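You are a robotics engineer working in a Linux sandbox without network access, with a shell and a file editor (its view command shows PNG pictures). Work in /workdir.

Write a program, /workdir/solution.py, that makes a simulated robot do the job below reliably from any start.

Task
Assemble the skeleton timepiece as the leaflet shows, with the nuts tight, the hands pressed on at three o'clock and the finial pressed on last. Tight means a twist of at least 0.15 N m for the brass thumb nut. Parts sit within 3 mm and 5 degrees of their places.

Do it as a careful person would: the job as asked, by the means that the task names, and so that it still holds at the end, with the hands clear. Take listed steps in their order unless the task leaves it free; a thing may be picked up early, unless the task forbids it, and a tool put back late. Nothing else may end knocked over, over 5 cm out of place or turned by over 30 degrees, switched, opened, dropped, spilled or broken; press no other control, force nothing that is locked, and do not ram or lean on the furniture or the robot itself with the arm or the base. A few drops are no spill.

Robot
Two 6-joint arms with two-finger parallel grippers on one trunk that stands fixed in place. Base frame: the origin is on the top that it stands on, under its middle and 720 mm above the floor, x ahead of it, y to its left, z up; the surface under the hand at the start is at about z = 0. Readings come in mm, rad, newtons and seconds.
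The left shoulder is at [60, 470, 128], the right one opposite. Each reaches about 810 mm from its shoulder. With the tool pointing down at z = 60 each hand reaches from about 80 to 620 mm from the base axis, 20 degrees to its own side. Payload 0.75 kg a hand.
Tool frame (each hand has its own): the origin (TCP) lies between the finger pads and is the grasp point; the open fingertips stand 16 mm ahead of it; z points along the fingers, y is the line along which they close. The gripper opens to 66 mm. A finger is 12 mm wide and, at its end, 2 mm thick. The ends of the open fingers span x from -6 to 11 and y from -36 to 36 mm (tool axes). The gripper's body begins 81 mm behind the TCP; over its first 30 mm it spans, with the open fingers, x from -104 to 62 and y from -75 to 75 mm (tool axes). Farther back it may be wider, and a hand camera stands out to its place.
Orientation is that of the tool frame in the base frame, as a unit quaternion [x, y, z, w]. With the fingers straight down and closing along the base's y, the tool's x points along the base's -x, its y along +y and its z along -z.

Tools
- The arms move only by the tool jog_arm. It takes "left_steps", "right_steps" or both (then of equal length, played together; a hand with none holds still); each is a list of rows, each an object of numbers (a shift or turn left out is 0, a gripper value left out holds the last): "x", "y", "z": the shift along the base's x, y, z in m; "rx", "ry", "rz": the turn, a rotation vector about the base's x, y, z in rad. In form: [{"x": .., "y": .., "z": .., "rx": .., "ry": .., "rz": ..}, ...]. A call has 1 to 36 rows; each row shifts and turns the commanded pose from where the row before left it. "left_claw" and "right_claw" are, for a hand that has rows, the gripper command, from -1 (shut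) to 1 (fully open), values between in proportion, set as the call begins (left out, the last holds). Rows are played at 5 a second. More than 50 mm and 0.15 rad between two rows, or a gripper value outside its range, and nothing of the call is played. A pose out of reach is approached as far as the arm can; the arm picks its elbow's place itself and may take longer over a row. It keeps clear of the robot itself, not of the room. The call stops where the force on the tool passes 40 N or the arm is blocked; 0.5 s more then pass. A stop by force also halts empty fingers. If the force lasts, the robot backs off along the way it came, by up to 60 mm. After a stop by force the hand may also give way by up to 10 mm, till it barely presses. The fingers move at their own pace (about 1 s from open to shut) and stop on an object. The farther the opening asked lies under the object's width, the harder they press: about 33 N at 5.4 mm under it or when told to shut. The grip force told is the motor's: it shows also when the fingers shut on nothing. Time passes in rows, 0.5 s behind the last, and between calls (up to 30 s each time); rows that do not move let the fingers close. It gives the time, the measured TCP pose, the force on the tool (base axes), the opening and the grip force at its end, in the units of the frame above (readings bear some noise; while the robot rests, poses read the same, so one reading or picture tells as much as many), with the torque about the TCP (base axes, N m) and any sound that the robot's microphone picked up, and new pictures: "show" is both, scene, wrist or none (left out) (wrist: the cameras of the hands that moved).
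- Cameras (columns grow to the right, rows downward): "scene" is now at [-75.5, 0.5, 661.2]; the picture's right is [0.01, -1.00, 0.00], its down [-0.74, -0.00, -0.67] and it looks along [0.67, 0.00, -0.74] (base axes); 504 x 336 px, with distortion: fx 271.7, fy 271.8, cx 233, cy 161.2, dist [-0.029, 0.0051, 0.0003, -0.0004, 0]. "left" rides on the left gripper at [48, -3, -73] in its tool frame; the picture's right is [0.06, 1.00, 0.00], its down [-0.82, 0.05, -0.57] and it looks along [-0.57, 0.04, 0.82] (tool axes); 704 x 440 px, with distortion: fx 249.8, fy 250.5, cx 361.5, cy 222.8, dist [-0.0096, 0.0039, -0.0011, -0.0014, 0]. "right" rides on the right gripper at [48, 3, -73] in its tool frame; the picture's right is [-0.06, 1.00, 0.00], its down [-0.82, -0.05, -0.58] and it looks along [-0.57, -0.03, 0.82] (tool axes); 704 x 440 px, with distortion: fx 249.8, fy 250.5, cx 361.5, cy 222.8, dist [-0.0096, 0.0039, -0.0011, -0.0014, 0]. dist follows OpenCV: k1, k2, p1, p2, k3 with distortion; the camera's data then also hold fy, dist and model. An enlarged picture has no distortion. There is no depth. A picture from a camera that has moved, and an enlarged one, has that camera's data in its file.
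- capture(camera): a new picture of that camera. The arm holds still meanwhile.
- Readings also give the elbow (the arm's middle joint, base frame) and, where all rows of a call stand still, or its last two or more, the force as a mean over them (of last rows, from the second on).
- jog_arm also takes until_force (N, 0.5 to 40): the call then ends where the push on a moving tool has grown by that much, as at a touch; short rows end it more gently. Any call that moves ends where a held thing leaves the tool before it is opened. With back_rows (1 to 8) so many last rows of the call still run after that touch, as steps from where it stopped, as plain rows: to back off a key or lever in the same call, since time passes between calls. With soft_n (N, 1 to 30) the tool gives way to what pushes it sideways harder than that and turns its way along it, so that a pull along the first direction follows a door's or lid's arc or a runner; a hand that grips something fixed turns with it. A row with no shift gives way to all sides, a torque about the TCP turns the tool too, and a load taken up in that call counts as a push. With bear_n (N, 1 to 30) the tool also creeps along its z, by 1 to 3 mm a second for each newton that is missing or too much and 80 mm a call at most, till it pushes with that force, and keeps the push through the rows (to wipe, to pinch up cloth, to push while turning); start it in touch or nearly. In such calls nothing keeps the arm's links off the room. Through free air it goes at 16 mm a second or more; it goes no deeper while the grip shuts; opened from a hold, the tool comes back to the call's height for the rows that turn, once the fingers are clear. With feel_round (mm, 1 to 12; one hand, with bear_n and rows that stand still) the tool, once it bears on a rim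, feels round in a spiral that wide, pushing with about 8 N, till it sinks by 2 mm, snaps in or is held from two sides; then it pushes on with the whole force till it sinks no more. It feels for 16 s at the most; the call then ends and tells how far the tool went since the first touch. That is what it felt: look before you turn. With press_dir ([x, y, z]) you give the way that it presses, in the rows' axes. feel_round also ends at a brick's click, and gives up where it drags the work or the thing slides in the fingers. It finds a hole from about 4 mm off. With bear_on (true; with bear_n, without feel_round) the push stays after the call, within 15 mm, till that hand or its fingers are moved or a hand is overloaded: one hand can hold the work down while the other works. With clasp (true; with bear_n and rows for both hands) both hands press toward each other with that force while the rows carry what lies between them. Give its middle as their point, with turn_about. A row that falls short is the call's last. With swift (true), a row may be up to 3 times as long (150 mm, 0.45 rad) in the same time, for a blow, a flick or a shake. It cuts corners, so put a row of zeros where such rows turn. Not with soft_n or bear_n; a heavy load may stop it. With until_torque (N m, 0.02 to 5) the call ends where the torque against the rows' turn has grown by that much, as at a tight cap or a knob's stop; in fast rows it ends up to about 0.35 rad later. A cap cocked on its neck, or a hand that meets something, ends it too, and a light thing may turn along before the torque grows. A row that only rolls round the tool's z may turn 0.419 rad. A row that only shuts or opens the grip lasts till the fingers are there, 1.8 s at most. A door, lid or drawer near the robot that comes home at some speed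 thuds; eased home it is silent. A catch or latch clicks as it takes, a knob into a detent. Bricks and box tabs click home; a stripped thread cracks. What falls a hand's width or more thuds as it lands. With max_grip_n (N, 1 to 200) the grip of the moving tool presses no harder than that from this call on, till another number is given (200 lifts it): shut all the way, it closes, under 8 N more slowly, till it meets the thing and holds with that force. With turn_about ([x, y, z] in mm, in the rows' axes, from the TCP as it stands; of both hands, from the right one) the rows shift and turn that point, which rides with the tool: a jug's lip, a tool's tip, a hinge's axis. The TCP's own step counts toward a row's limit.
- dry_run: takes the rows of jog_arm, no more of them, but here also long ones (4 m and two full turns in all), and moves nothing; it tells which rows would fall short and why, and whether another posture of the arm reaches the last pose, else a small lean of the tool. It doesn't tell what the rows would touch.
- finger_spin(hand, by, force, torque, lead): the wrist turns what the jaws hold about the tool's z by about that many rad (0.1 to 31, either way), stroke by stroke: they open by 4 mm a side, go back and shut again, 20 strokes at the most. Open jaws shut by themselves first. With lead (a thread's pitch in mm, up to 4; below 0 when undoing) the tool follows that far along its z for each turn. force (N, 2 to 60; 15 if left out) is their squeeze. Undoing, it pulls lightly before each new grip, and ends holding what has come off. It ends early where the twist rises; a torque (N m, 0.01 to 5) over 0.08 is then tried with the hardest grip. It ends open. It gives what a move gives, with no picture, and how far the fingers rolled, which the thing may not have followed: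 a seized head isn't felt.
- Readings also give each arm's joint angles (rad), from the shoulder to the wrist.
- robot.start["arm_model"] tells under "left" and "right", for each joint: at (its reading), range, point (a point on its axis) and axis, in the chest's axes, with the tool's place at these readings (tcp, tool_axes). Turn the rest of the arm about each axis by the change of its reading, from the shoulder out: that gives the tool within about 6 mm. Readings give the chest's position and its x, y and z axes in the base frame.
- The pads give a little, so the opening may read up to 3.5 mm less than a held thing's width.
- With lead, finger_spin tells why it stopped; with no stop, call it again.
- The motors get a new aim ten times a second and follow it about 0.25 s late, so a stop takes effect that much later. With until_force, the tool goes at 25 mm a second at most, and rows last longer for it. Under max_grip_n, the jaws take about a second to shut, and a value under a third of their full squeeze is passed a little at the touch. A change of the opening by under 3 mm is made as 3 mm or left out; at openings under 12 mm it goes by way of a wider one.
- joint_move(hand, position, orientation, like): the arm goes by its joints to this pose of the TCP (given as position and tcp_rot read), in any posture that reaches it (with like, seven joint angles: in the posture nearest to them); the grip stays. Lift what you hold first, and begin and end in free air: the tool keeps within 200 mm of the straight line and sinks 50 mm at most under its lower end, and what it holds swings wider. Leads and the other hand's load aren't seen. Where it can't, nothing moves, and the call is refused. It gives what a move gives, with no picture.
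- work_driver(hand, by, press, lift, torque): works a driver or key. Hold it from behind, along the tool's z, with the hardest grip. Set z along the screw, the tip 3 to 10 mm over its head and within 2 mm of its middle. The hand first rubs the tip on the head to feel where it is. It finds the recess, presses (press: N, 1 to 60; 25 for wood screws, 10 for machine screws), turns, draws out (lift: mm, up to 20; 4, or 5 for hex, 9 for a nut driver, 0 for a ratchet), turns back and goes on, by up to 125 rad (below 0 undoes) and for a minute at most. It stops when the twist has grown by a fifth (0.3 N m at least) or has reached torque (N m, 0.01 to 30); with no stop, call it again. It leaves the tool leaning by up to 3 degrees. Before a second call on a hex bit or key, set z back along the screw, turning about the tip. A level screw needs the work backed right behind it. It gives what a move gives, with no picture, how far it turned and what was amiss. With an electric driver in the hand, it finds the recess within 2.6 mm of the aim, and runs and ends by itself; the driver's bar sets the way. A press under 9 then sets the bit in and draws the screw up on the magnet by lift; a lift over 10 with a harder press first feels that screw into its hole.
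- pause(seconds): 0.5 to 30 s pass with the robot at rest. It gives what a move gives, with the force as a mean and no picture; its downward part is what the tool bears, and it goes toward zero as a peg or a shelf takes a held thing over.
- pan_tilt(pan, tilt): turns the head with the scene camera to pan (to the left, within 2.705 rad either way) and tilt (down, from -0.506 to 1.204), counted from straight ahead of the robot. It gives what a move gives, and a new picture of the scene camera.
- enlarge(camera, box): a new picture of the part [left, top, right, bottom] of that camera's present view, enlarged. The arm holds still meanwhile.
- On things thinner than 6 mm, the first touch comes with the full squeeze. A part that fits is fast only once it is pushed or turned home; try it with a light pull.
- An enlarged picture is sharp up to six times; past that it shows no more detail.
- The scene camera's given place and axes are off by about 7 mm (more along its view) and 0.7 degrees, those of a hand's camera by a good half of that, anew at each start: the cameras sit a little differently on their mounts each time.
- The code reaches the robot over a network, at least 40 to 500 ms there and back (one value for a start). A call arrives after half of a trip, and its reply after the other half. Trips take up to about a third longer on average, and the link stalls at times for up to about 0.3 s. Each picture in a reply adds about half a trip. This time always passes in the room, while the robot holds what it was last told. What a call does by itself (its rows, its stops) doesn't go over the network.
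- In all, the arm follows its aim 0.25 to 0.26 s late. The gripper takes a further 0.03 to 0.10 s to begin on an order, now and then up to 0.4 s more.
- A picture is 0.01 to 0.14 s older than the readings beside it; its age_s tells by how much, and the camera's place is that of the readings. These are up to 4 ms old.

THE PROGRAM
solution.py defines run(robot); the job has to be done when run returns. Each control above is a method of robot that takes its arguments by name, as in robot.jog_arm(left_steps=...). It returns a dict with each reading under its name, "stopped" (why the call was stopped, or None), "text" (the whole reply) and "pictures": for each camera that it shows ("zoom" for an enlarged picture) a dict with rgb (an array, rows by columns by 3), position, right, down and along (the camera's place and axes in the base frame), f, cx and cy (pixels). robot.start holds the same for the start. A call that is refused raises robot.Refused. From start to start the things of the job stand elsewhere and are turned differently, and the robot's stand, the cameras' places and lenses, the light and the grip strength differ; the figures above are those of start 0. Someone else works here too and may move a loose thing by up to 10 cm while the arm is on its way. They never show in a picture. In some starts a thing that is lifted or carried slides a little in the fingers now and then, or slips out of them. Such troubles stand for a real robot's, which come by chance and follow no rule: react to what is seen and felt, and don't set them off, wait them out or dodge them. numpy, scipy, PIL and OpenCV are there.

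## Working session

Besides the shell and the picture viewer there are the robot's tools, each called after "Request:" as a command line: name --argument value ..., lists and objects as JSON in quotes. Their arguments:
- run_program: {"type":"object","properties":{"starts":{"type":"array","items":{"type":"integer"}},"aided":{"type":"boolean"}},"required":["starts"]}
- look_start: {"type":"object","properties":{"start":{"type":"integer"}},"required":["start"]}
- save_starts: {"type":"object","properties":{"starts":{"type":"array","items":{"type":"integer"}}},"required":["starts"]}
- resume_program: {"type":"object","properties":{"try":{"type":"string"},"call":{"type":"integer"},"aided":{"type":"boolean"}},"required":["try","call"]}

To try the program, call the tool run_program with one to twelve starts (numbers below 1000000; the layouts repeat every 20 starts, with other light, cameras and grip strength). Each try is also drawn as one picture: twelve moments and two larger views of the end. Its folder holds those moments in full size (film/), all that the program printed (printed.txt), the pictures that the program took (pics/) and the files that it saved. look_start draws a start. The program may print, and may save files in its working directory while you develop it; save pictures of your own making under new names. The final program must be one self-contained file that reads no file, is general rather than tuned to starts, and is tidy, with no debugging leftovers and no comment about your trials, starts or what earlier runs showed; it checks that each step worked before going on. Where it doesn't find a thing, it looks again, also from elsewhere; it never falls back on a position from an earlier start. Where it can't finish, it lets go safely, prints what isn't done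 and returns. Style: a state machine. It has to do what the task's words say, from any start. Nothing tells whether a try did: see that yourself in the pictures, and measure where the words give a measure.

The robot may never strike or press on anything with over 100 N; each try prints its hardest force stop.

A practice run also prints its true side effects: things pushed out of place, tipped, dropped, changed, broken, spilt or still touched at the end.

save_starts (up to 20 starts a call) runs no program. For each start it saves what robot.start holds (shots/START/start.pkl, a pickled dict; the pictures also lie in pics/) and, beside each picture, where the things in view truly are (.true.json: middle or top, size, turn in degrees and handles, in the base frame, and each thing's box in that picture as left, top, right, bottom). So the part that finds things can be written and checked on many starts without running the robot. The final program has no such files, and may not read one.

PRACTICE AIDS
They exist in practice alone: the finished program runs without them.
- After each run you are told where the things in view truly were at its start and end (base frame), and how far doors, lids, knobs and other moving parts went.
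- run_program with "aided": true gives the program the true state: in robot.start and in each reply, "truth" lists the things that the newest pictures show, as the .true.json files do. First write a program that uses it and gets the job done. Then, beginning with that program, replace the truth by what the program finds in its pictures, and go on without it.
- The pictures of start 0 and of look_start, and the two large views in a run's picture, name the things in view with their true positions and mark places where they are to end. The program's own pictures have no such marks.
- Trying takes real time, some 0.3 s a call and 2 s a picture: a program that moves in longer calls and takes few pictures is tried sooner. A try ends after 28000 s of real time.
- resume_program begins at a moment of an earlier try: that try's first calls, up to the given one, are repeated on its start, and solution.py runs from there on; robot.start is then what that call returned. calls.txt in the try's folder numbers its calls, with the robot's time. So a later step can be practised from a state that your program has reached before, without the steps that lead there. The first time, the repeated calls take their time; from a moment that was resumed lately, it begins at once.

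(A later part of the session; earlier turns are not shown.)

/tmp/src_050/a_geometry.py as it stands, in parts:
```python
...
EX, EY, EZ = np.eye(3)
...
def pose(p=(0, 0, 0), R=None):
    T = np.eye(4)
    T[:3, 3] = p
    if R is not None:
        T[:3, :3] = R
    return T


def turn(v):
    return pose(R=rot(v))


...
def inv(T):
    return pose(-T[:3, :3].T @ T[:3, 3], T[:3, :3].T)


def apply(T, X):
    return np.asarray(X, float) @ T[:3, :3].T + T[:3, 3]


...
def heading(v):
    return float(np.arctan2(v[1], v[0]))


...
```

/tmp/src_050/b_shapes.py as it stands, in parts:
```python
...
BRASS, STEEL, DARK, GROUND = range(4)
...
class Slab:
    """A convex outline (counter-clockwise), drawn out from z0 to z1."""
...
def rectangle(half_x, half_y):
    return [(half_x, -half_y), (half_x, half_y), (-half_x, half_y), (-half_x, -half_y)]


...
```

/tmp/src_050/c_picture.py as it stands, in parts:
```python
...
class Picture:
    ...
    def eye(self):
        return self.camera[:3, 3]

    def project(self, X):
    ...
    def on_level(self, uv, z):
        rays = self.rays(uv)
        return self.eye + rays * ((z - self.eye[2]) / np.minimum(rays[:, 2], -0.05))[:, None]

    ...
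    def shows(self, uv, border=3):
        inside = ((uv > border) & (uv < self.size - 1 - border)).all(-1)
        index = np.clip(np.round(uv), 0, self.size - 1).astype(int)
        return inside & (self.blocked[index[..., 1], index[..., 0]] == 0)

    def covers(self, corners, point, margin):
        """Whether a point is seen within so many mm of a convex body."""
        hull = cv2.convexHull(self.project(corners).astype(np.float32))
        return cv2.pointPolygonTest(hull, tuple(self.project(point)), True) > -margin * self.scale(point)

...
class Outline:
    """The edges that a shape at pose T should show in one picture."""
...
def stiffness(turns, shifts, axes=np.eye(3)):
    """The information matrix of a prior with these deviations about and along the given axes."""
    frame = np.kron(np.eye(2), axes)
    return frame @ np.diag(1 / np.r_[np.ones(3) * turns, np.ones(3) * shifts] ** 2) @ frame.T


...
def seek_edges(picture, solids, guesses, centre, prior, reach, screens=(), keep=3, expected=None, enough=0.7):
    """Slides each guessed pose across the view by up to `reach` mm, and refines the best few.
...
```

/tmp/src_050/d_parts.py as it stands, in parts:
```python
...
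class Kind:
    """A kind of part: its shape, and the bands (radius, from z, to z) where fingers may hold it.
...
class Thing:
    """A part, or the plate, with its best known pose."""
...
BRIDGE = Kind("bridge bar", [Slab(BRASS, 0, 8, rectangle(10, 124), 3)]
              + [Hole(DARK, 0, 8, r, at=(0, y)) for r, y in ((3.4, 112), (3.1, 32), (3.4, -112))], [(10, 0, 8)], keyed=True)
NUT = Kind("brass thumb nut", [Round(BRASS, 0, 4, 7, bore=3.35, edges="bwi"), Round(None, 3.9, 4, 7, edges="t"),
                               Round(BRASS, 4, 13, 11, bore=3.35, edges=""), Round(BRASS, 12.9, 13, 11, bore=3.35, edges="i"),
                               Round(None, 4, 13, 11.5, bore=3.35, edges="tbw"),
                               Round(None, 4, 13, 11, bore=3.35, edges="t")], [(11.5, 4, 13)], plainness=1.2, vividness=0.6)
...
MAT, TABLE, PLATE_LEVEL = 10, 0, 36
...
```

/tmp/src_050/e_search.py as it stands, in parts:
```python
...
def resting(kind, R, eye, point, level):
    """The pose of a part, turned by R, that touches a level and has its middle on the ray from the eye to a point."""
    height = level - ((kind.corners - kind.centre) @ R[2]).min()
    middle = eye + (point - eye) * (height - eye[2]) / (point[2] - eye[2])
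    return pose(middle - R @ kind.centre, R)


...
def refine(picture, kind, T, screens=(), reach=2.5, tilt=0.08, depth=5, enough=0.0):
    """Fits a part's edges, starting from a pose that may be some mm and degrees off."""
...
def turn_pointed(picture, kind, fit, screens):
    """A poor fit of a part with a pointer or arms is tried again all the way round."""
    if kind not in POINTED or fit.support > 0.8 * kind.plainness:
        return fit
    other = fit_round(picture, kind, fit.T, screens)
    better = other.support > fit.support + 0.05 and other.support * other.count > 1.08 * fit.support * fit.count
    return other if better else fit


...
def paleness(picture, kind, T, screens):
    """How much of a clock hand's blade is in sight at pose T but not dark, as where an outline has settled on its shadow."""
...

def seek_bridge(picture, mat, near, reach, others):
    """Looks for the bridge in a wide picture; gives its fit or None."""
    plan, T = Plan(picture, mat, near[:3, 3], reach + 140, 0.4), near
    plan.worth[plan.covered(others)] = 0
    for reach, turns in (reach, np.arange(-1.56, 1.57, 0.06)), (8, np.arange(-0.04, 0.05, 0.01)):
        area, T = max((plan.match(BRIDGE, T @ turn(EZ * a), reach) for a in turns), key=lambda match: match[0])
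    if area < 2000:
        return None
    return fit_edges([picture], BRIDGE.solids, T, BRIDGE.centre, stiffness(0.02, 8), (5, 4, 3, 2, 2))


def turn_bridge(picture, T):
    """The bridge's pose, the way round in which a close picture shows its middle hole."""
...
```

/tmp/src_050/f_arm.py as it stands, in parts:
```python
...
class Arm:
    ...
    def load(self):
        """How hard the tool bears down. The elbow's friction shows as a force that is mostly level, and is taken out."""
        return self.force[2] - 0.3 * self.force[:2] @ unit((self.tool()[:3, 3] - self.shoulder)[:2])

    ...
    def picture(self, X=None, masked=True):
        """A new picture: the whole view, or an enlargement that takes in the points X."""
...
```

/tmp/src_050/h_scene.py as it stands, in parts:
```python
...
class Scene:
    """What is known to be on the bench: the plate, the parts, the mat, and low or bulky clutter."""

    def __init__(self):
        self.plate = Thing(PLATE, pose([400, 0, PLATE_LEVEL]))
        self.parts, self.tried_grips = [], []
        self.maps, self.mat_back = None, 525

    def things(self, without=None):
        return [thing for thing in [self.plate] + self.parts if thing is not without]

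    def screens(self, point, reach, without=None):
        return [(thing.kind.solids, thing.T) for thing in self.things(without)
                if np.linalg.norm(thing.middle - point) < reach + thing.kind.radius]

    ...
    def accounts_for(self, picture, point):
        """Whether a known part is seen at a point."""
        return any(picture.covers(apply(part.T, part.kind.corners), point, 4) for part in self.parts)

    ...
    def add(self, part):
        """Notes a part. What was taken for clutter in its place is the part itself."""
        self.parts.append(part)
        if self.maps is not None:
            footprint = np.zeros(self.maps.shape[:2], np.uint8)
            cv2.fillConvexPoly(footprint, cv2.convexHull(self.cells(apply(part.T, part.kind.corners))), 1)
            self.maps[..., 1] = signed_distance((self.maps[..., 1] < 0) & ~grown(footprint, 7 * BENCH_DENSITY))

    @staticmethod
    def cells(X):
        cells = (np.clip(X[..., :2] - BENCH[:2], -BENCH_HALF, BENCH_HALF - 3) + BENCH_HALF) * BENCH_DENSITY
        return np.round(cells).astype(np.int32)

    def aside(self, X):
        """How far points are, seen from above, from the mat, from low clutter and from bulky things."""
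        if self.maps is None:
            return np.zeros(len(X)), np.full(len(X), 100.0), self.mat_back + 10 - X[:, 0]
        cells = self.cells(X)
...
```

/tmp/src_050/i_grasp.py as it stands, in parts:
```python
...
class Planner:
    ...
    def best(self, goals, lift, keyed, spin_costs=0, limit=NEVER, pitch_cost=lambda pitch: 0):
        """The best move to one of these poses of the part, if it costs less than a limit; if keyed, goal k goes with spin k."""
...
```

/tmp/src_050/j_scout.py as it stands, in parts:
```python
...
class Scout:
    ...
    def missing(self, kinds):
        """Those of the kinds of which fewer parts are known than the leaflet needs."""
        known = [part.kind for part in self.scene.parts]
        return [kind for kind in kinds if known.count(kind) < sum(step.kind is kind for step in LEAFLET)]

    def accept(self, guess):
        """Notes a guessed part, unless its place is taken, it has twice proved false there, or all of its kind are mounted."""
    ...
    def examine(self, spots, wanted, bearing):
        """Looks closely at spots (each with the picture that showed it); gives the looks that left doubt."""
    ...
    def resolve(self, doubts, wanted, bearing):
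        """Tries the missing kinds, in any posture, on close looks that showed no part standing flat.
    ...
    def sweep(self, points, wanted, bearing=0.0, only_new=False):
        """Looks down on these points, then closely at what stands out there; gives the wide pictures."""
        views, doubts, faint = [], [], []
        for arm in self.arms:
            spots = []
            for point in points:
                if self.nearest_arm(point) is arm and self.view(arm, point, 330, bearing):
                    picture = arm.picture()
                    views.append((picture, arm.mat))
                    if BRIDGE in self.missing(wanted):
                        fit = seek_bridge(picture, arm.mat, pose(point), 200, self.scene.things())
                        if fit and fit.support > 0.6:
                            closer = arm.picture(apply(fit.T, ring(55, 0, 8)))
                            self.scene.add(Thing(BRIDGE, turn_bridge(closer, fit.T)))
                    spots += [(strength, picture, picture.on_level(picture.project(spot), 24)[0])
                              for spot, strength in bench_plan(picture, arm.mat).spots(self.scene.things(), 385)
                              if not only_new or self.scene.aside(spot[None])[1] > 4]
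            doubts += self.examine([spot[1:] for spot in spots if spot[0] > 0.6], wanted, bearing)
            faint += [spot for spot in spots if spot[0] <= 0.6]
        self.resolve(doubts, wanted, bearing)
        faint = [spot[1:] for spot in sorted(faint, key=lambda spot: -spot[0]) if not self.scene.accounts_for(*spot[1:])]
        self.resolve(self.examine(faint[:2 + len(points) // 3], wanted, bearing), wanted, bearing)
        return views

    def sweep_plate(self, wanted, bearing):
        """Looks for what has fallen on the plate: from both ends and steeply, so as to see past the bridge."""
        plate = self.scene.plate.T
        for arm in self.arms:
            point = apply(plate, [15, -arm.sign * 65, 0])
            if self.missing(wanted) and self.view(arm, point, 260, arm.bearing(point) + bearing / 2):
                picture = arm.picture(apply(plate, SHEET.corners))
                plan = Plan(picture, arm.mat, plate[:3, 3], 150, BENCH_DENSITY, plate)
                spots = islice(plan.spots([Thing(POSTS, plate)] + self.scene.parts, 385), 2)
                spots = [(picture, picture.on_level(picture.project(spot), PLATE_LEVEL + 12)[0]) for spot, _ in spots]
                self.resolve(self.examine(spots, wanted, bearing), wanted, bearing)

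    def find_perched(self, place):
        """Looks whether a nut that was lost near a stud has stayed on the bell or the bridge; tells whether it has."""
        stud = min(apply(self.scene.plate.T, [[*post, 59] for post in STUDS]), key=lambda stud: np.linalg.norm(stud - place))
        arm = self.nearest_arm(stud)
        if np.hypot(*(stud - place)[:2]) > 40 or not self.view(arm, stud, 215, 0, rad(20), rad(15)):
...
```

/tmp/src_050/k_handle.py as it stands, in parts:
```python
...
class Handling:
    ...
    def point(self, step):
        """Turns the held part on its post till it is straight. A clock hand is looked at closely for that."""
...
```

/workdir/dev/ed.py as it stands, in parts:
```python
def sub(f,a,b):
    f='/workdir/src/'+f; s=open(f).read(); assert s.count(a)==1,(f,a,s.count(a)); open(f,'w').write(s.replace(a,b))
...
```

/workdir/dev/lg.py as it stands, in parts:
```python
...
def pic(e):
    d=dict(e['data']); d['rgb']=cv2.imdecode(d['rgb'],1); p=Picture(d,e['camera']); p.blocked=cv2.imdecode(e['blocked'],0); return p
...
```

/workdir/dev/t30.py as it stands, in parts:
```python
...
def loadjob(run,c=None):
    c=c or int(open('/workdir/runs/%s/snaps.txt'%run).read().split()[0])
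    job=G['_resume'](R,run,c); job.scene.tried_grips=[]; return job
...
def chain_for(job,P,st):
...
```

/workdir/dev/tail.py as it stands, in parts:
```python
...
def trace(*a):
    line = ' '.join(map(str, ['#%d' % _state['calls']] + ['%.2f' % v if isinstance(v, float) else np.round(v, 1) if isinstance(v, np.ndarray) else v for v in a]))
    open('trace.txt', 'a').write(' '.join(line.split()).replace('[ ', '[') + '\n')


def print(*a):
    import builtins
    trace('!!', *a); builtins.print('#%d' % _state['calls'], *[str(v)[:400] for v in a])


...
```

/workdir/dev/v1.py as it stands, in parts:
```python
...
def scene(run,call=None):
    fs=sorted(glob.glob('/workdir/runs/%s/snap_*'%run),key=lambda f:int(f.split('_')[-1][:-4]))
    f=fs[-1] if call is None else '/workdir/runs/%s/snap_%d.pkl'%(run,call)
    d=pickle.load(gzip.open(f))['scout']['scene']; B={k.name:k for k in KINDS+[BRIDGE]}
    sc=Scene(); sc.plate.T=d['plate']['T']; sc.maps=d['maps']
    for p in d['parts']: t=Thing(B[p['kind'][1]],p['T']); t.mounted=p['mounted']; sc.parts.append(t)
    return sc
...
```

View /workdir/view/m.png

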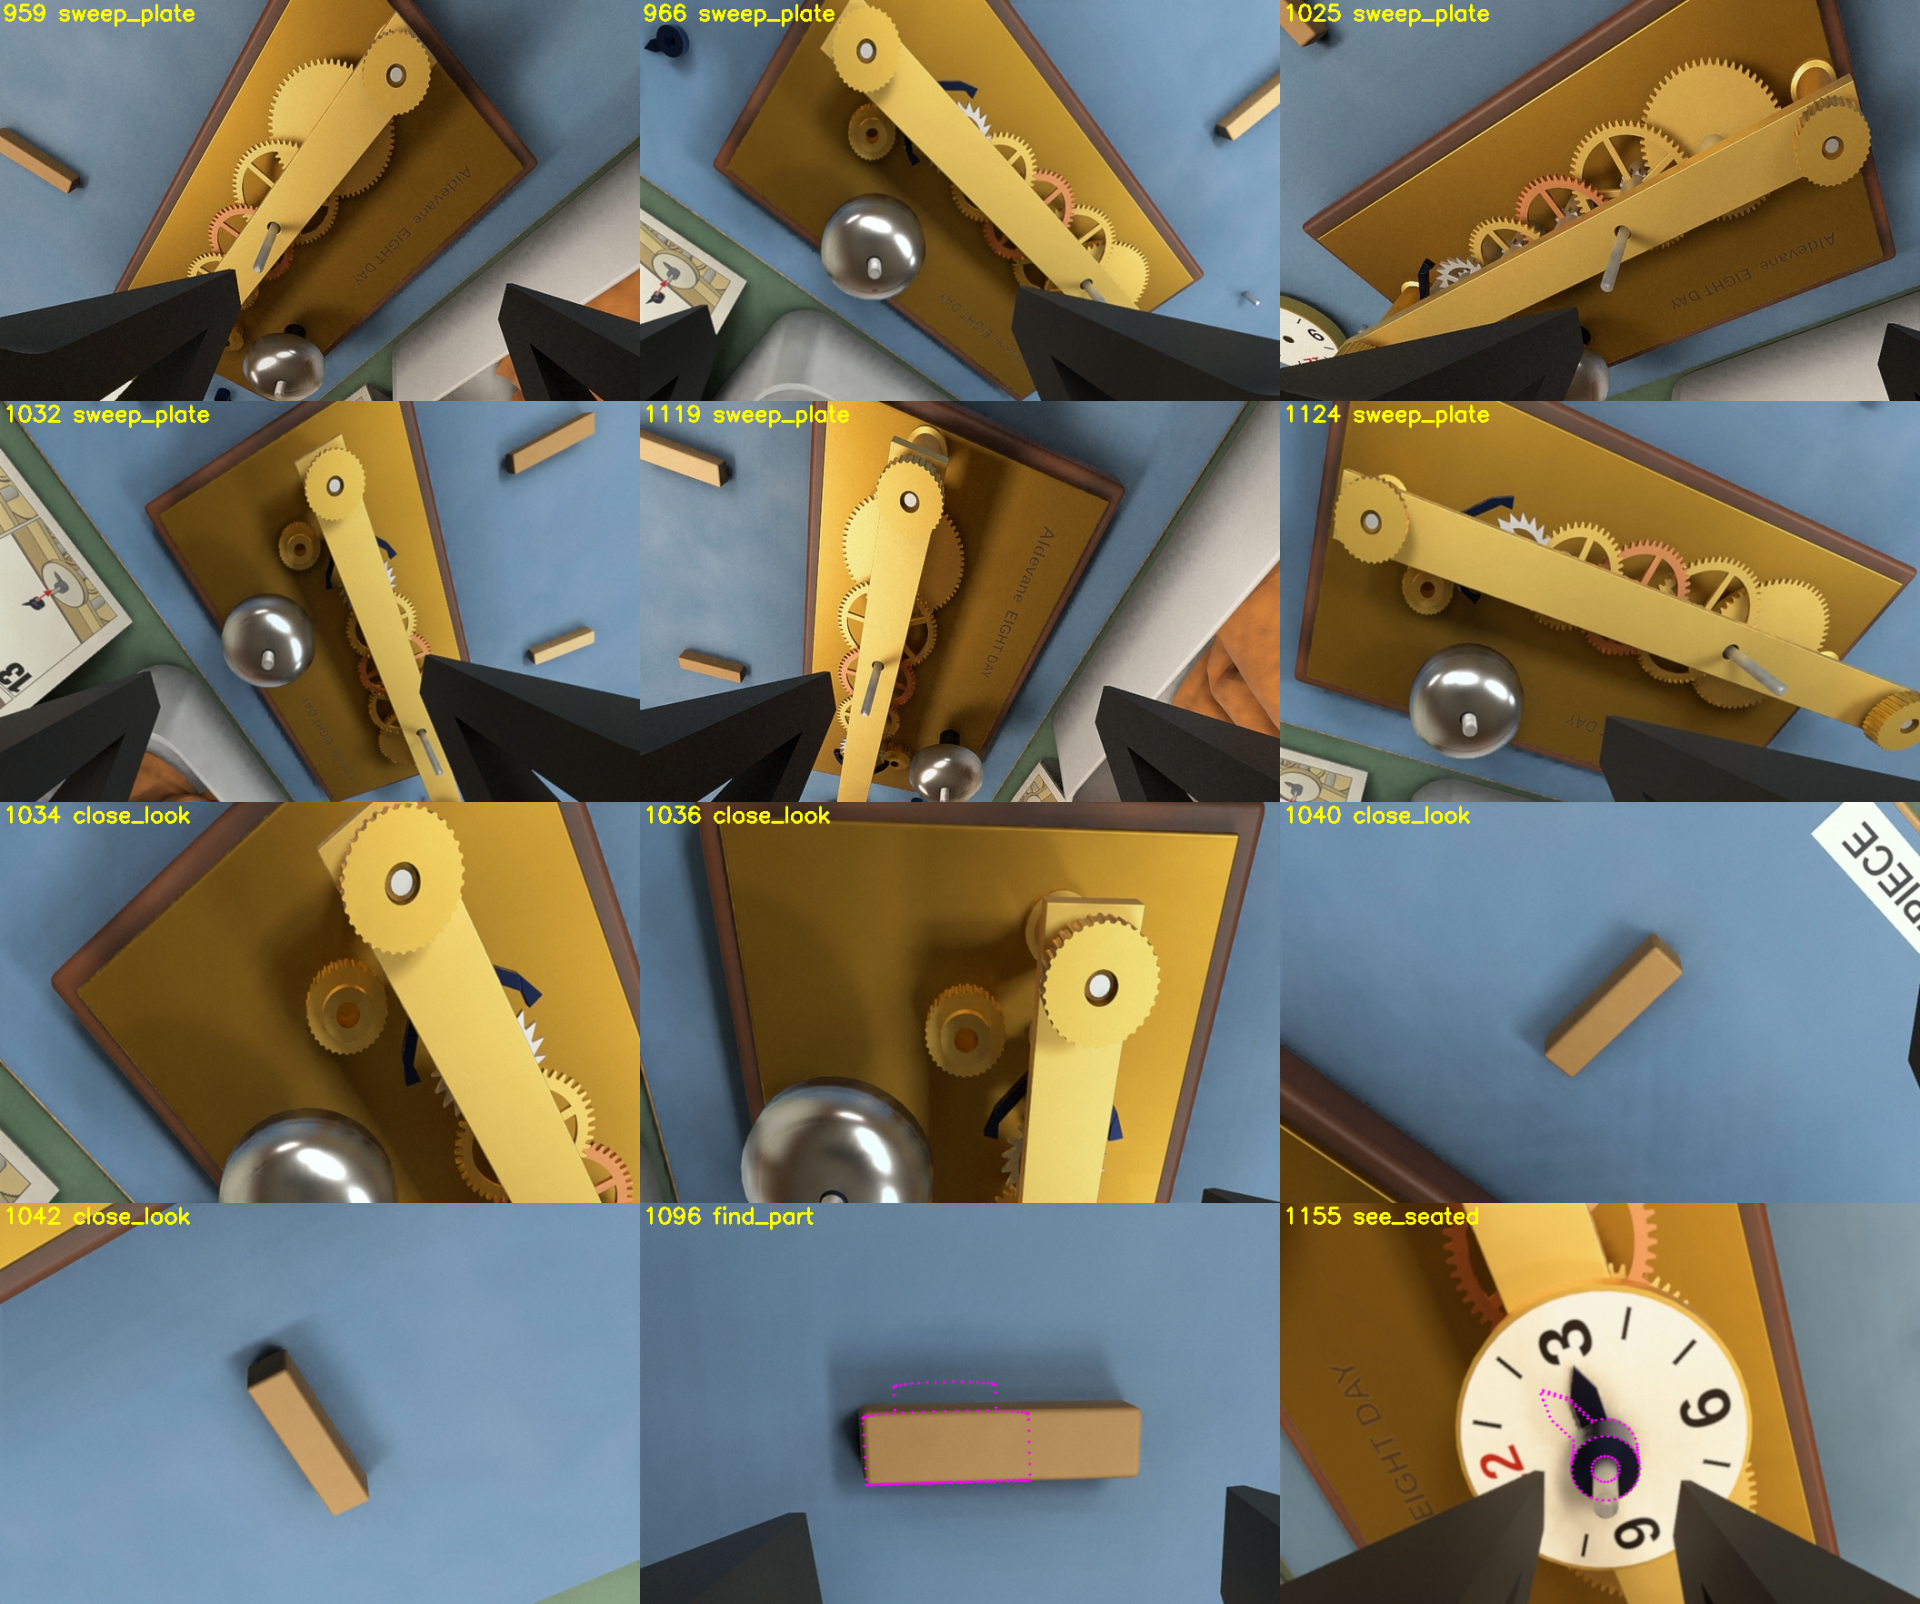

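```bash
cd /workdir/dev; sed -n '/^class Slab/,/def distance/p' ../src/b_shapes.py | head -30; cat > /tmp/rest.py <<'EOF'
from t30 import *
for run in ('050_start171','049_start170'):
    job=loadjob(run); B=[p for p in job.scene.parts if p.kind.name=='bridge bar'][0].T
    print(run,'bridge',B[:3,3],np.degrees(heading(B[:3,0])))
    L=load(run); n=0
    for e in L:
        if e['tag']=='close_look' and e['call']>960:
            p=pic(e); c=p.on_level(p.size/2.,20)[0]
            rel=apply(inv(B),c)
            if abs(rel[0])<30 and 45<abs(rel[1])<85 and n<7:
                n+=1; best=[]
                for hl,hw in ((20,5),(18,5),(20,4)):
                    S=[Slab(BRASS,0,10,rectangle(hl,hw),0)] if 0 else [Slab(BRASS,0,10,rectangle(hl,hw))]
                    T=B@pose([0,65*np.sign(rel[1]),-10]); T[2,3]=10
                    f=seek_edges(p,S,[T],EZ*5,stiffness([.005,.005,.05],[4,4,1]),12)
                    best.append((round(f.support,2),np.round(apply(inv(B),f.T[:3,3]),1)))
                print(e['call'],best)
L=load('050_start171'); job=loadjob('050_start171',950); S=job.scene
for e in L:
    if e['tag'] in('close_look','sweep_plate') and e['call']>950:
        p=pic(e); c=np.array([416.4,-131.6,42.5])
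        if p.shows(p.project(c[None]))[0]:
            scr=[(t.kind.solids,t.T) for t in S.parts if t.mounted]
            T=pose(c)@turn(EX*np.pi)@pose(-NUT.centre)
            f=refine(p,NUT,T,scr,8,0.01); print(e['call'],e['tag'],round(f.support,2),f.count,np.round(f.pivot,1))
EOF
PYTHONPATH=.:$PYTHONPATH python /tmp/rest.py 2>&1 | cut -c1-200 | head -50
```

```text
class Slab:
    """A convex outline (counter-clockwise), drawn out from z0 to z1."""
    bore = 0.0

    def __init__(self, colour, z0, z1, outline, step=1.5):
        self.colour, self.z0, self.z1, self.step = colour, z0, z1, step
        self.outline = np.c_[np.array(outline, float), np.zeros(len(outline))]
        self.sides = np.roll(self.outline, -1, axis=0) - self.outline
        self.normals = unit(cross(self.sides, EZ))

    def edges(self, eye):
        found = []
        for A, side in zip(self.outline, self.sides):
            n = max(1, int(np.linalg.norm(side) / self.step))
            X = A + side * (np.arange(n)[:, None] + 0.5) / n
            found += [(X + EZ * z, np.tile(unit(side), (n, 1))) for z in (self.z0, self.z1)]
        return found

    def hides(self, X, eye, margin):
        N = np.vstack([self.normals, EZ, -EZ])
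        limit = np.r_[(self.normals * self.outline).sum(1), self.z1, -self.z0] + margin
        rate, room = (eye - X) @ N.T, limit - X @ N.T
        t = room / np.where(np.abs(rate) < 1e-9, 1e-9, rate)
        lo, hi = np.where(rate < -1e-9, t, 0).max(1), np.where(rate >= -1e-9, t, 1).min(1)
        return np.maximum(lo, 0) < np.minimum(hi, 1)

    def distance(self, X):
050_start171 bridge [276.42 -51.05  18.89] -0.15381943133290712
973 [(0.79, array([ 0.2, 69.1, -9.4])), (0.8, array([ -1.5,  69.1, -10. ])), (0.62, array([  3. ,  68.2, -14.3]))]
976 [(0.86, array([  1.4, -61.1, -15.1])), (0.76, array([ -0.7, -61.1, -15.7])), (0.51, array([  1.3, -62.1, -14.8]))]
978 [(0.69, array([ -0.9, -58.9, -12.7])), (0.67, array([  0.8, -57.2, -15.7])), (0.34, array([  0.7, -62.2,  -7.3]))]
986 [(0.89, array([  0.2, -61.1, -15.5])), (0.82, array([  2. , -61.1, -15. ])), (0.49, array([ -6.3, -60.5,  -1.9]))]
988 [(0.68, array([ -1.1, -57.2, -15.4])), (0.68, array([  0.8, -57. , -15.7])), (0.43, array([ -0.7, -59.5, -12.2]))]
1019 [(0.87, array([  2.8,  70.1, -13.9])), (0.81, array([  1.1,  70.2, -14.7])), (0.57, array([ 0. , 69.8, -8.4]))]
1040 [(0.79, array([  0.3, -60.4, -17.3])), (0.77, array([ -1.6, -60.2, -17.9])), (0.42, array([ -1.8, -63.8,  -9.1]))]
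049_start170 bridge [286.89  -1.52  22.69] 0.6399964542286635
1019 [(0.83, array([  0.3,  71.1, -12.9])), (0.81, array([ -0.8,  71.1, -13.4])), (0.61, array([  3.3,  70.1, -17.7]))]
1022 [(0.78, array([ -0.5, -55.9, -13.3])), (0.75, array([ -2.1, -55.9, -14. ])), (0.6, array([ -2.9, -65. , -14. ]))]
1024 [(0.68, array([ -1.5, -55. , -14.6])), (0.67, array([  0. , -53.3, -17.5])), (0.45, array([ -1.5, -55.6, -14.4]))]
1078 [(0.77, array([  1.2, -53.6, -18.7])), (0.75, array([ -0.7, -53.3, -19.3])), (0.51, array([  0.1, -55.5, -15.8]))]
1080 [(0.82, array([ -3.9, -54.4, -19.2])), (0.82, array([ -1.9, -54.3, -19.9])), (0.58, array([  3.7, -58.2,  -5.3]))]
1082 [(0.75, array([  0.8, -53.8, -18.8])), (0.75, array([ -1.1, -53.6, -19.1])), (0.38, array([ -2.1, -58. , -10. ]))]
1084 [(0.8, array([ -5. , -54.5, -19.2])), (0.82, array([ -2.2, -54.4, -19.7])), (0.56, array([  1.9, -57.6,  -8.2]))]
966 sweep_plate 0.97 140 [ 415.1 -133.3   39.7]
1025 sweep_plate 0.0 0 [ 415.  -128.4   46.1]
1032 sweep_plate 0.99 171 [ 417.6 -129.6   39. ]
1034 close_look 1.03 171 [ 416.6 -131.1   40.3]
1036 close_look 0.99 171 [ 415.2 -132.6   41. ]
1119 sweep_plate 0.9 126 [ 416.5 -133.9   43.1]
1124 sweep_plate 0.83 126 [ 418.3 -130.2   39.1]
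1128 close_look 0.98 125 [ 415.2 -133.6   40.3]
1206 sweep_plate 0.97 145 [ 417.7 -130.4   39.8]
1318 sweep_plate 0.18 5 [ 416.6 -135.6   39.1]
1325 sweep_plate 1.06 170 [ 414.9 -133.9   39.8]
1327 close_look 0.99 167 [ 416.3 -131.8   42. ]
1378 sweep_plate 0.62 36 [ 416.8 -133.2   44. ]
1385 sweep_plate 1.02 170 [ 417.6 -129.4   39.5]
1428 sweep_plate 0.19 3 [ 418.  -135.    39.2]
1435 sweep_plate 1.03 171 [ 417.6 -129.2   39.2]
1437 close_look 0.95 170 [ 416.5 -131.5   41.6]
1464 sweep_plate 0.66 30 [ 415.4 -129.4   47. ]
1471 sweep_plate 0.99 171 [ 416.8 -130.8   41.2]
1473 close_look 1.02 171 [ 416.8 -131.4   41.6]
1540 sweep_plate 1.03 131 [ 416.2 -136.4   39.9]
1547 sweep_plate 0.84 118 [ 416.9 -130.6   43.4]
1551 close_look 0.97 127 [ 415.3 -133.    41. ]
```

```bash
cd /workdir/dev; cat > /tmp/pp2.py <<'EOF'
from t30 import *
job=loadjob('050_start171',950); S=job.scene; st=G['LEAFLET'][13]
part=G['Thing'](G['NUT'],np.eye(4)); S.parts.append(part)
for c,flip in (([416.4,-131.6,42.5],1),([416.4,-131.6,42.5],0),([430,-150,42.5],1),([425,-70,42.5],1),([465,-140,42.5],1)):
    part.T=pose(c)@turn(EX*np.pi*flip)@pose(-NUT.centre)
    t=time.time(); m,ch=chain_for(job,[part],st); print(c,flip,ch,round(time.time()-t))
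EOF
PYTHONPATH=.:$PYTHONPATH timeout 400 python /tmp/pp2.py; sed -n 97,135p ../src/c_picture.py
```

```text
[416.4, -131.6, 42.5] 1 r-140/68(t180>105>90)>r-40/8(t90>0>0)>r0/1 10
[416.4, -131.6, 42.5] 0 r10/60 1
[430, -150, 42.5] 1 r-120/23(t180>90>90)>r-40/8(t90>0>0)>r0/1 9
[425, -70, 42.5] 1 r160/79(t180>105>90)>l60/12(t90>0>0)>r0/1 11
[465, -140, 42.5] 1 r160/12(t180>105>90)>l60/12(t90>0>0)>r0/1 9
class Outline:
    """The edges that a shape at pose T should show in one picture."""

    def __init__(self, picture, solids, T, screens=()):
        X, tangents, firm = visible_edges(solids, T, picture.eye)
        X, tangents = apply(T, X), tangents @ T[:3, :3].T
        uv = picture.project(X)
        seen = picture.shows(uv)
        for other, where in screens:
            seen[seen] = ~hidden(other, where, X[seen], picture.eye, 0.8)
        self.X, self.uv, self.firm = X[seen], uv[seen], firm[seen]
        along = unit(picture.project(self.X + 0.05 * tangents[seen]) - self.uv)
        self.normals = along[:, ::-1] * [-1, 1]
        self.picture = picture

    def best_shift(self, reach, step):
        """The shift in pixels, within reach, that lays the outline on edges, and how well it does."""
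        if len(self.uv) < 8:
            return np.zeros(2), -1.0
        field = self.picture.slope(step)
        n = int(np.ceil(reach / step))
        field = cv2.copyMakeBorder(field, n + 1, n + 1, n + 1, n + 1, cv2.BORDER_CONSTANT)
        doubled = np.c_[self.normals[:, 0] ** 2 - self.normals[:, 1] ** 2, 2 * self.normals.prod(1)].astype(np.float32)
        total = np.zeros((2 * n + 1, 2 * n + 1), np.float32)
        for (u, v), d in zip(np.round(self.uv / step).astype(int) + 1, doubled):
            total += field[v:v + 2 * n + 1, u:u + 2 * n + 1] @ d
        v, u = np.unravel_index(total.argmax(), total.shape)
        return (np.array([u, v]) - n) * float(step), float(total[v, u]) / (len(self.uv) + 10)

    def measure(self, reach, pivot):
        """Offsets to the picture's edges (pixels), their weights, and their rates under a twist."""
        picture = self.picture
        if len(self.uv) == 0:
            return np.zeros(0), np.zeros(0), np.zeros((0, 6))
        offset, strength = picture.nearest_edges(self.uv, self.normals, reach)
        weight = np.where(strength > 2.5, strength / (strength + 6), 0)
        rate = np.stack([((picture.project(self.X + 0.01 * e) - self.uv) * self.normals).sum(1) * 100
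                         for e in (EX, EY, EZ)], 1)
        return offset, weight, np.c_[cross(self.X - pivot, rate), rate]
```

```bash
cd /workdir; cat > /tmp/e3.py <<'EOF'
from ed import *
sub('e_search.py', '''def seek_bridge(picture,''', '''def seek_fallen(picture, plate, screens):
    """The pose of a nut that lies flat on the plate, or None. In shade it has the sheet's colour, so its edges alone count."""
    prior, best = stiffness([0.01, 0.01, 0.1], [5, 5, 2]), (0.7 * NUT.plainness, None)
    for x, y, tilt in product(range(-54, 55, 18), range(-117, 118, 18), (0, np.pi)):
        T = plate @ pose([x, y, NUT.centre[2]]) @ turn(EX * tilt) @ pose(-NUT.centre)
        if len(Outline(picture, NUT.solids, T, screens).uv) > 60:
            fit = seek_edges(picture, NUT.solids, [T], NUT.centre, prior, 11, screens, 1, enough=0)
            if fit.count > 100 and fit.support > best[0] and abs(fit.pivot[2] - PLATE_LEVEL - NUT.centre[2]) < 7:
                best = fit.support, resting(NUT, T[:3, :3], picture.eye, fit.pivot, PLATE_LEVEL)
    trace('fallen', best[0], None if best[1] is None else best[1][:3, 2:].T)  #dev
    return best[1]


def seek_bridge(picture,''')
sub('j_scout.py', '''                self.resolve(self.examine(spots, wanted, bearing), wanted, bearing)

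''', '''                self.resolve(self.examine(spots, wanted, bearing), wanted, bearing)
                T = seek_fallen(picture, plate, self.scene.screens(point, 300)) if NUT in self.missing(wanted) else None
                if T is not None:
                    self.accept(Thing(NUT, T))

''')
sub('j_scout.py', "self.scene.add(Thing(BRIDGE, turn_bridge(closer, fit.T)))", "self.scene.add_bridge(turn_bridge(closer, fit.T))")
sub('d_parts.py', '''NUT = Kind("brass thumb nut"''', '''REST = Kind("wooden rest", [Slab(BRASS, 0, 10, rectangle(21, 7))])
NUT = Kind("brass thumb nut"''')
sub('h_scene.py', '''the plate, the parts, the mat, and low or bulky clutter."""''', '''the plate, the parts, the bridge's rests, the mat, and low or bulky clutter."""''')
sub('h_scene.py', "self.parts, self.tried_grips = [], []", "self.parts, self.rests, self.tried_grips = [], [], []")
sub('h_scene.py', "[self.plate] + self.parts if thing is not without]", "[self.plate] + self.parts + self.rests if thing is not without]")
sub('h_scene.py', '''        """Whether a known part is seen at a point."""
        return any(picture.covers(apply(part.T, part.kind.corners), point, 4) for part in self.parts)''', '''        """Whether a known part, or a rest, is seen at a point."""
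        return any(picture.covers(apply(thing.T, thing.kind.corners), point, 4) for thing in self.parts + self.rests)''')
sub('h_scene.py', '''    @staticmethod
    def cells(X):''', '''    def add_bridge(self, T):
        """Notes the bridge. At first it lies across two wooden rests, which look much like nuts on edge once it is gone."""
        self.add(Thing(BRIDGE, T))
        along = T[:3, 1] * np.sign(T[1, 1])
        self.rests = self.rests or [Thing(REST, pose([*(T[:3, 3] + y * along)[:2], MAT], T[:3, :3])) for y in (-59, 70)]

    @staticmethod
    def cells(X):''')
sub('e_search.py', '''    better = other.support > fit.support + 0.05 and other.support * other.count > 1.08 * fit.support * fit.count
    return other if better else fit''', '''    better = other.support > fit.support + 0.05 and other.support * other.count > 1.08 * fit.support * fit.count
    return other if better and paleness(picture, kind, other.T, screens) < paleness(picture, kind, fit.T, screens) + 0.5 else fit''')
EOF
cd dev; PYTHONPATH=.:$PYTHONPATH python /tmp/e3.py; cd ..; python dev/build.py dev; cat > /tmp/fall.py <<'EOF'
from t30 import *
import os
G['trace']=lambda *a: OUT.append(a); OUT=[]
for f in sorted(glob.glob('/workdir/runs/0[45][0-9]_start*/trace.txt'))[::-1]:
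    run=f.split('/')[-2]
    if run<'047' : break
    t=open(f).read()
    if 'hunch' not in t and '!! step' not in t: continue
    snaps=[(int(l.split()[0]),l.split()[1]) for l in open('/workdir/runs/%s/snaps.txt'%run)]
    E=[e for e in load(run) if e['tag']=='sweep_plate']
    for e in E[:8]:
        c=max(s for s,n in snaps if s<=e['call'] and n=='choose'); job=loadjob(run,c); S=job.scene; S.rests=[]
        p=pic(e); p.__class__=G['Picture']; t0=time.time()
        G['NUT'].plainness=0.8
        T=G['seek_fallen'](p,S.plate.T,S.screens(S.plate.T[:3,3],400))
        print(run,e['call'],'step',job.done+1,round(OUT[-1][1],2),None if T is None else (np.round(apply(T,NUT.centre)),T[2,2].round()),'%.1fs'%(time.time()-t0),flush=True)
EOF
cd dev; PYTHONPATH=.:$PYTHONPATH timeout 560 python /tmp/fall.py 2>&1 | cut -c1-130
```

```text
050_start171 959 step 14 0.56 None 4.9s
050_start171 966 step 14 0.9 (array([ 415., -134.,   42.]), np.float64(-1.0)) 4.8s
050_start171 1025 step 14 0.63 (array([452.,  -1.,  42.]), np.float64(1.0)) 4.8s
050_start171 1032 step 14 0.97 (array([ 417., -131.,   42.]), np.float64(1.0)) 5.1s
050_start171 1119 step 14 0.88 (array([ 417., -135.,   42.]), np.float64(-1.0)) 5.0s
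050_start171 1124 step 14 0.81 (array([ 417., -130.,   42.]), np.float64(-1.0)) 4.9s
050_start171 1199 step 14 0.66 (array([455., -21.,  42.]), np.float64(1.0)) 4.6s
050_start171 1206 step 14 0.93 (array([ 417., -131.,   42.]), np.float64(-1.0)) 4.8s
050_start168 300 step 4 0.56 None 5.7s
049_start176 421 step 5 0.56 None 5.7s
049_start176 429 step 5 0.59 (array([416., -10.,  42.]), np.float64(1.0)) 5.9s
049_start170 1035 step 14 0.6 (array([458., -37.,  42.]), np.float64(-1.0)) 4.7s
049_start170 1043 step 14 0.56 None 4.9s
049_start170 1099 step 14 0.6 (array([458., -39.,  42.]), np.float64(-1.0)) 5.2s
049_start170 1106 step 14 0.56 None 5.1s
049_start170 1179 step 14 0.56 None 5.0s
049_start170 1186 step 14 0.59 (array([462.,  43.,  42.]), np.float64(1.0)) 5.1s
049_start170 1237 step 14 0.56 None 5.0s
049_start170 1244 step 14 0.56 None 5.3s
049_start164 1182 step 17 0.58 (array([455., -91.,  42.]), np.float64(1.0)) 4.5s
049_start164 1189 step 17 0.56 None 5.1s
048_start150 906 step 14 0.56 (array([463.,  36.,  42.]), np.float64(1.0)) 4.4s
048_start150 913 step 14 0.56 None 5.0s
047_start133 387 step 6 0.67 (array([419.,  -3.,  42.]), np.float64(1.0)) 4.7s
047_start133 394 step 6 0.56 None 6.0s
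047_start130 882 step 14 0.56 None 4.7s
047_start130 889 step 14 0.56 None 5.2s
047_start130 1244 step 17 0.56 None 4.6s
047_start130 1251 step 17 0.58 (array([463.,  42.,  42.]), np.float64(1.0)) 5.6s
047_start130 1308 step 17 0.56 None 5.0s
047_start130 1315 step 17 0.56 None 5.6s
047_start130 1368 step 17 0.62 (array([463.,  36.,  42.]), np.float64(1.0)) 5.0s
047_start130 1375 step 17 0.56 None 4.9s
```

```bash
cd /workdir; ls; wc -l src/*; cat dev/build.py; cat dev/t30.py
```

```text
dev
pics
runs
shots
solution.py
src
start0
view
    95 src/a_geometry.py
   165 src/b_shapes.py
   197 src/c_picture.py
   172 src/d_parts.py
   350 src/e_search.py
   364 src/f_arm.py
    87 src/g_plate.py
   130 src/h_scene.py
   162 src/i_grasp.py
   245 src/j_scout.py
   492 src/k_handle.py
   140 src/l_fasten.py
   247 src/z_job.py
  2846 total
"""build.py            -> dev/sol.py only
build.py dev [exp.py] -> solution.py with dev tail (and an experiment)
build.py final        -> clean solution.py"""
import glob,sys
src=''.join(open(f).read() for f in sorted(glob.glob('/workdir/src/*.py')))
open('/workdir/dev/sol.py','w').write(src)
if len(sys.argv)>1:
    if sys.argv[1]=='dev': src+=open('/workdir/dev/tail.py').read()+''.join(open(f).read() for f in sys.argv[2:])
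    else: src=''.join(l for l in src.splitlines(True) if not l.rstrip().endswith('#dev'))
    open('/workdir/solution.py','w').write(src)
"""t30.py RUNNO starts...: offline plan of all steps from the first choose snapshot; prints costly ones"""
from lg import *
src=open('/workdir/solution.py').read(); G={}; exec(src,G); G['trace']=lambda *a:None
class R: start={}; Refused=Exception
def loadjob(run,c=None):
    c=c or int(open('/workdir/runs/%s/snaps.txt'%run).read().split()[0])
    job=G['_resume'](R,run,c); job.scene.tried_grips=[]; return job
def tilt(T): return round(np.degrees(angle(T[:3,2],EZ)))
def chain_for(job,P,st):
    chain=[]; S=job.scene; S.tried_grips=[]
    for k in range(6):
        t=time.process_time()
        m=min((G['plan_move'](job.scout.arms,S,p,st,k) for p in P),key=lambda m:m.cost)
        chain.append('%s%d/%.0f'%(m.arm.side[0],round(np.degrees(m.hold.pitch)) if m.hold else 999,m.cost))
        if time.process_time()-t>6: chain[-1]+='{%.0fs}'%(time.process_time()-t)
        if m.final or not m.hold: break
        a=tilt(m.goal); rest=min(m.part.kind.ways_to_lay(),key=lambda w:abs(np.degrees(w[0])-a))[1]
        chain[-1]+='(t%d>%d>%d)'%(tilt(m.part.T),a,round(np.degrees(rest)))
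        T=m.goal
        if abs(np.degrees(rest)-a)>1:
            ax=unit(cross(EZ,T[:3,2])); Rn=rot(ax*(rest-rad(a)))@T[:3,:3]; k_=m.part.kind
            lvl=apply(T,k_.core)[:,2].min(); mid=apply(T,k_.centre); mid[2]=lvl-((k_.core-k_.centre)@Rn[2]).min(); T=pose(mid-Rn@k_.centre,Rn)
        m.part.T=T; P=[m.part]
    return m,'>'.join(chain)
if __name__=='__main__':
  for s in sys.argv[2:]:
    run='%s_start%s'%(sys.argv[1],s); job=loadjob(run); sc=job.scout; S=job.scene; out=[]; t=time.time()
    for st in G['LEAFLET']:
        P=[p for p in S.parts if p.kind is st.kind and not p.mounted]
        if not P: out.append('MISSING '+st.kind.name); continue
        m,c=chain_for(job,P,st)
        out.append(st.kind.name[:4]+':'+c)
        m.part.T,m.part.mounted=S.plate.T@st.seat,True
        if st.fixing=='SCREW':
            mv,sp=G['plan_strokes'](sc.arms,S,m.part,m.part.T); out[-1]+='[%s%d,%d]'%(mv.arm.side[0],np.degrees(mv.hold.pitch)+.5,len(sp))
    print(run,' '.join(out),'%.0fs'%(time.time()-t),flush=True)
```

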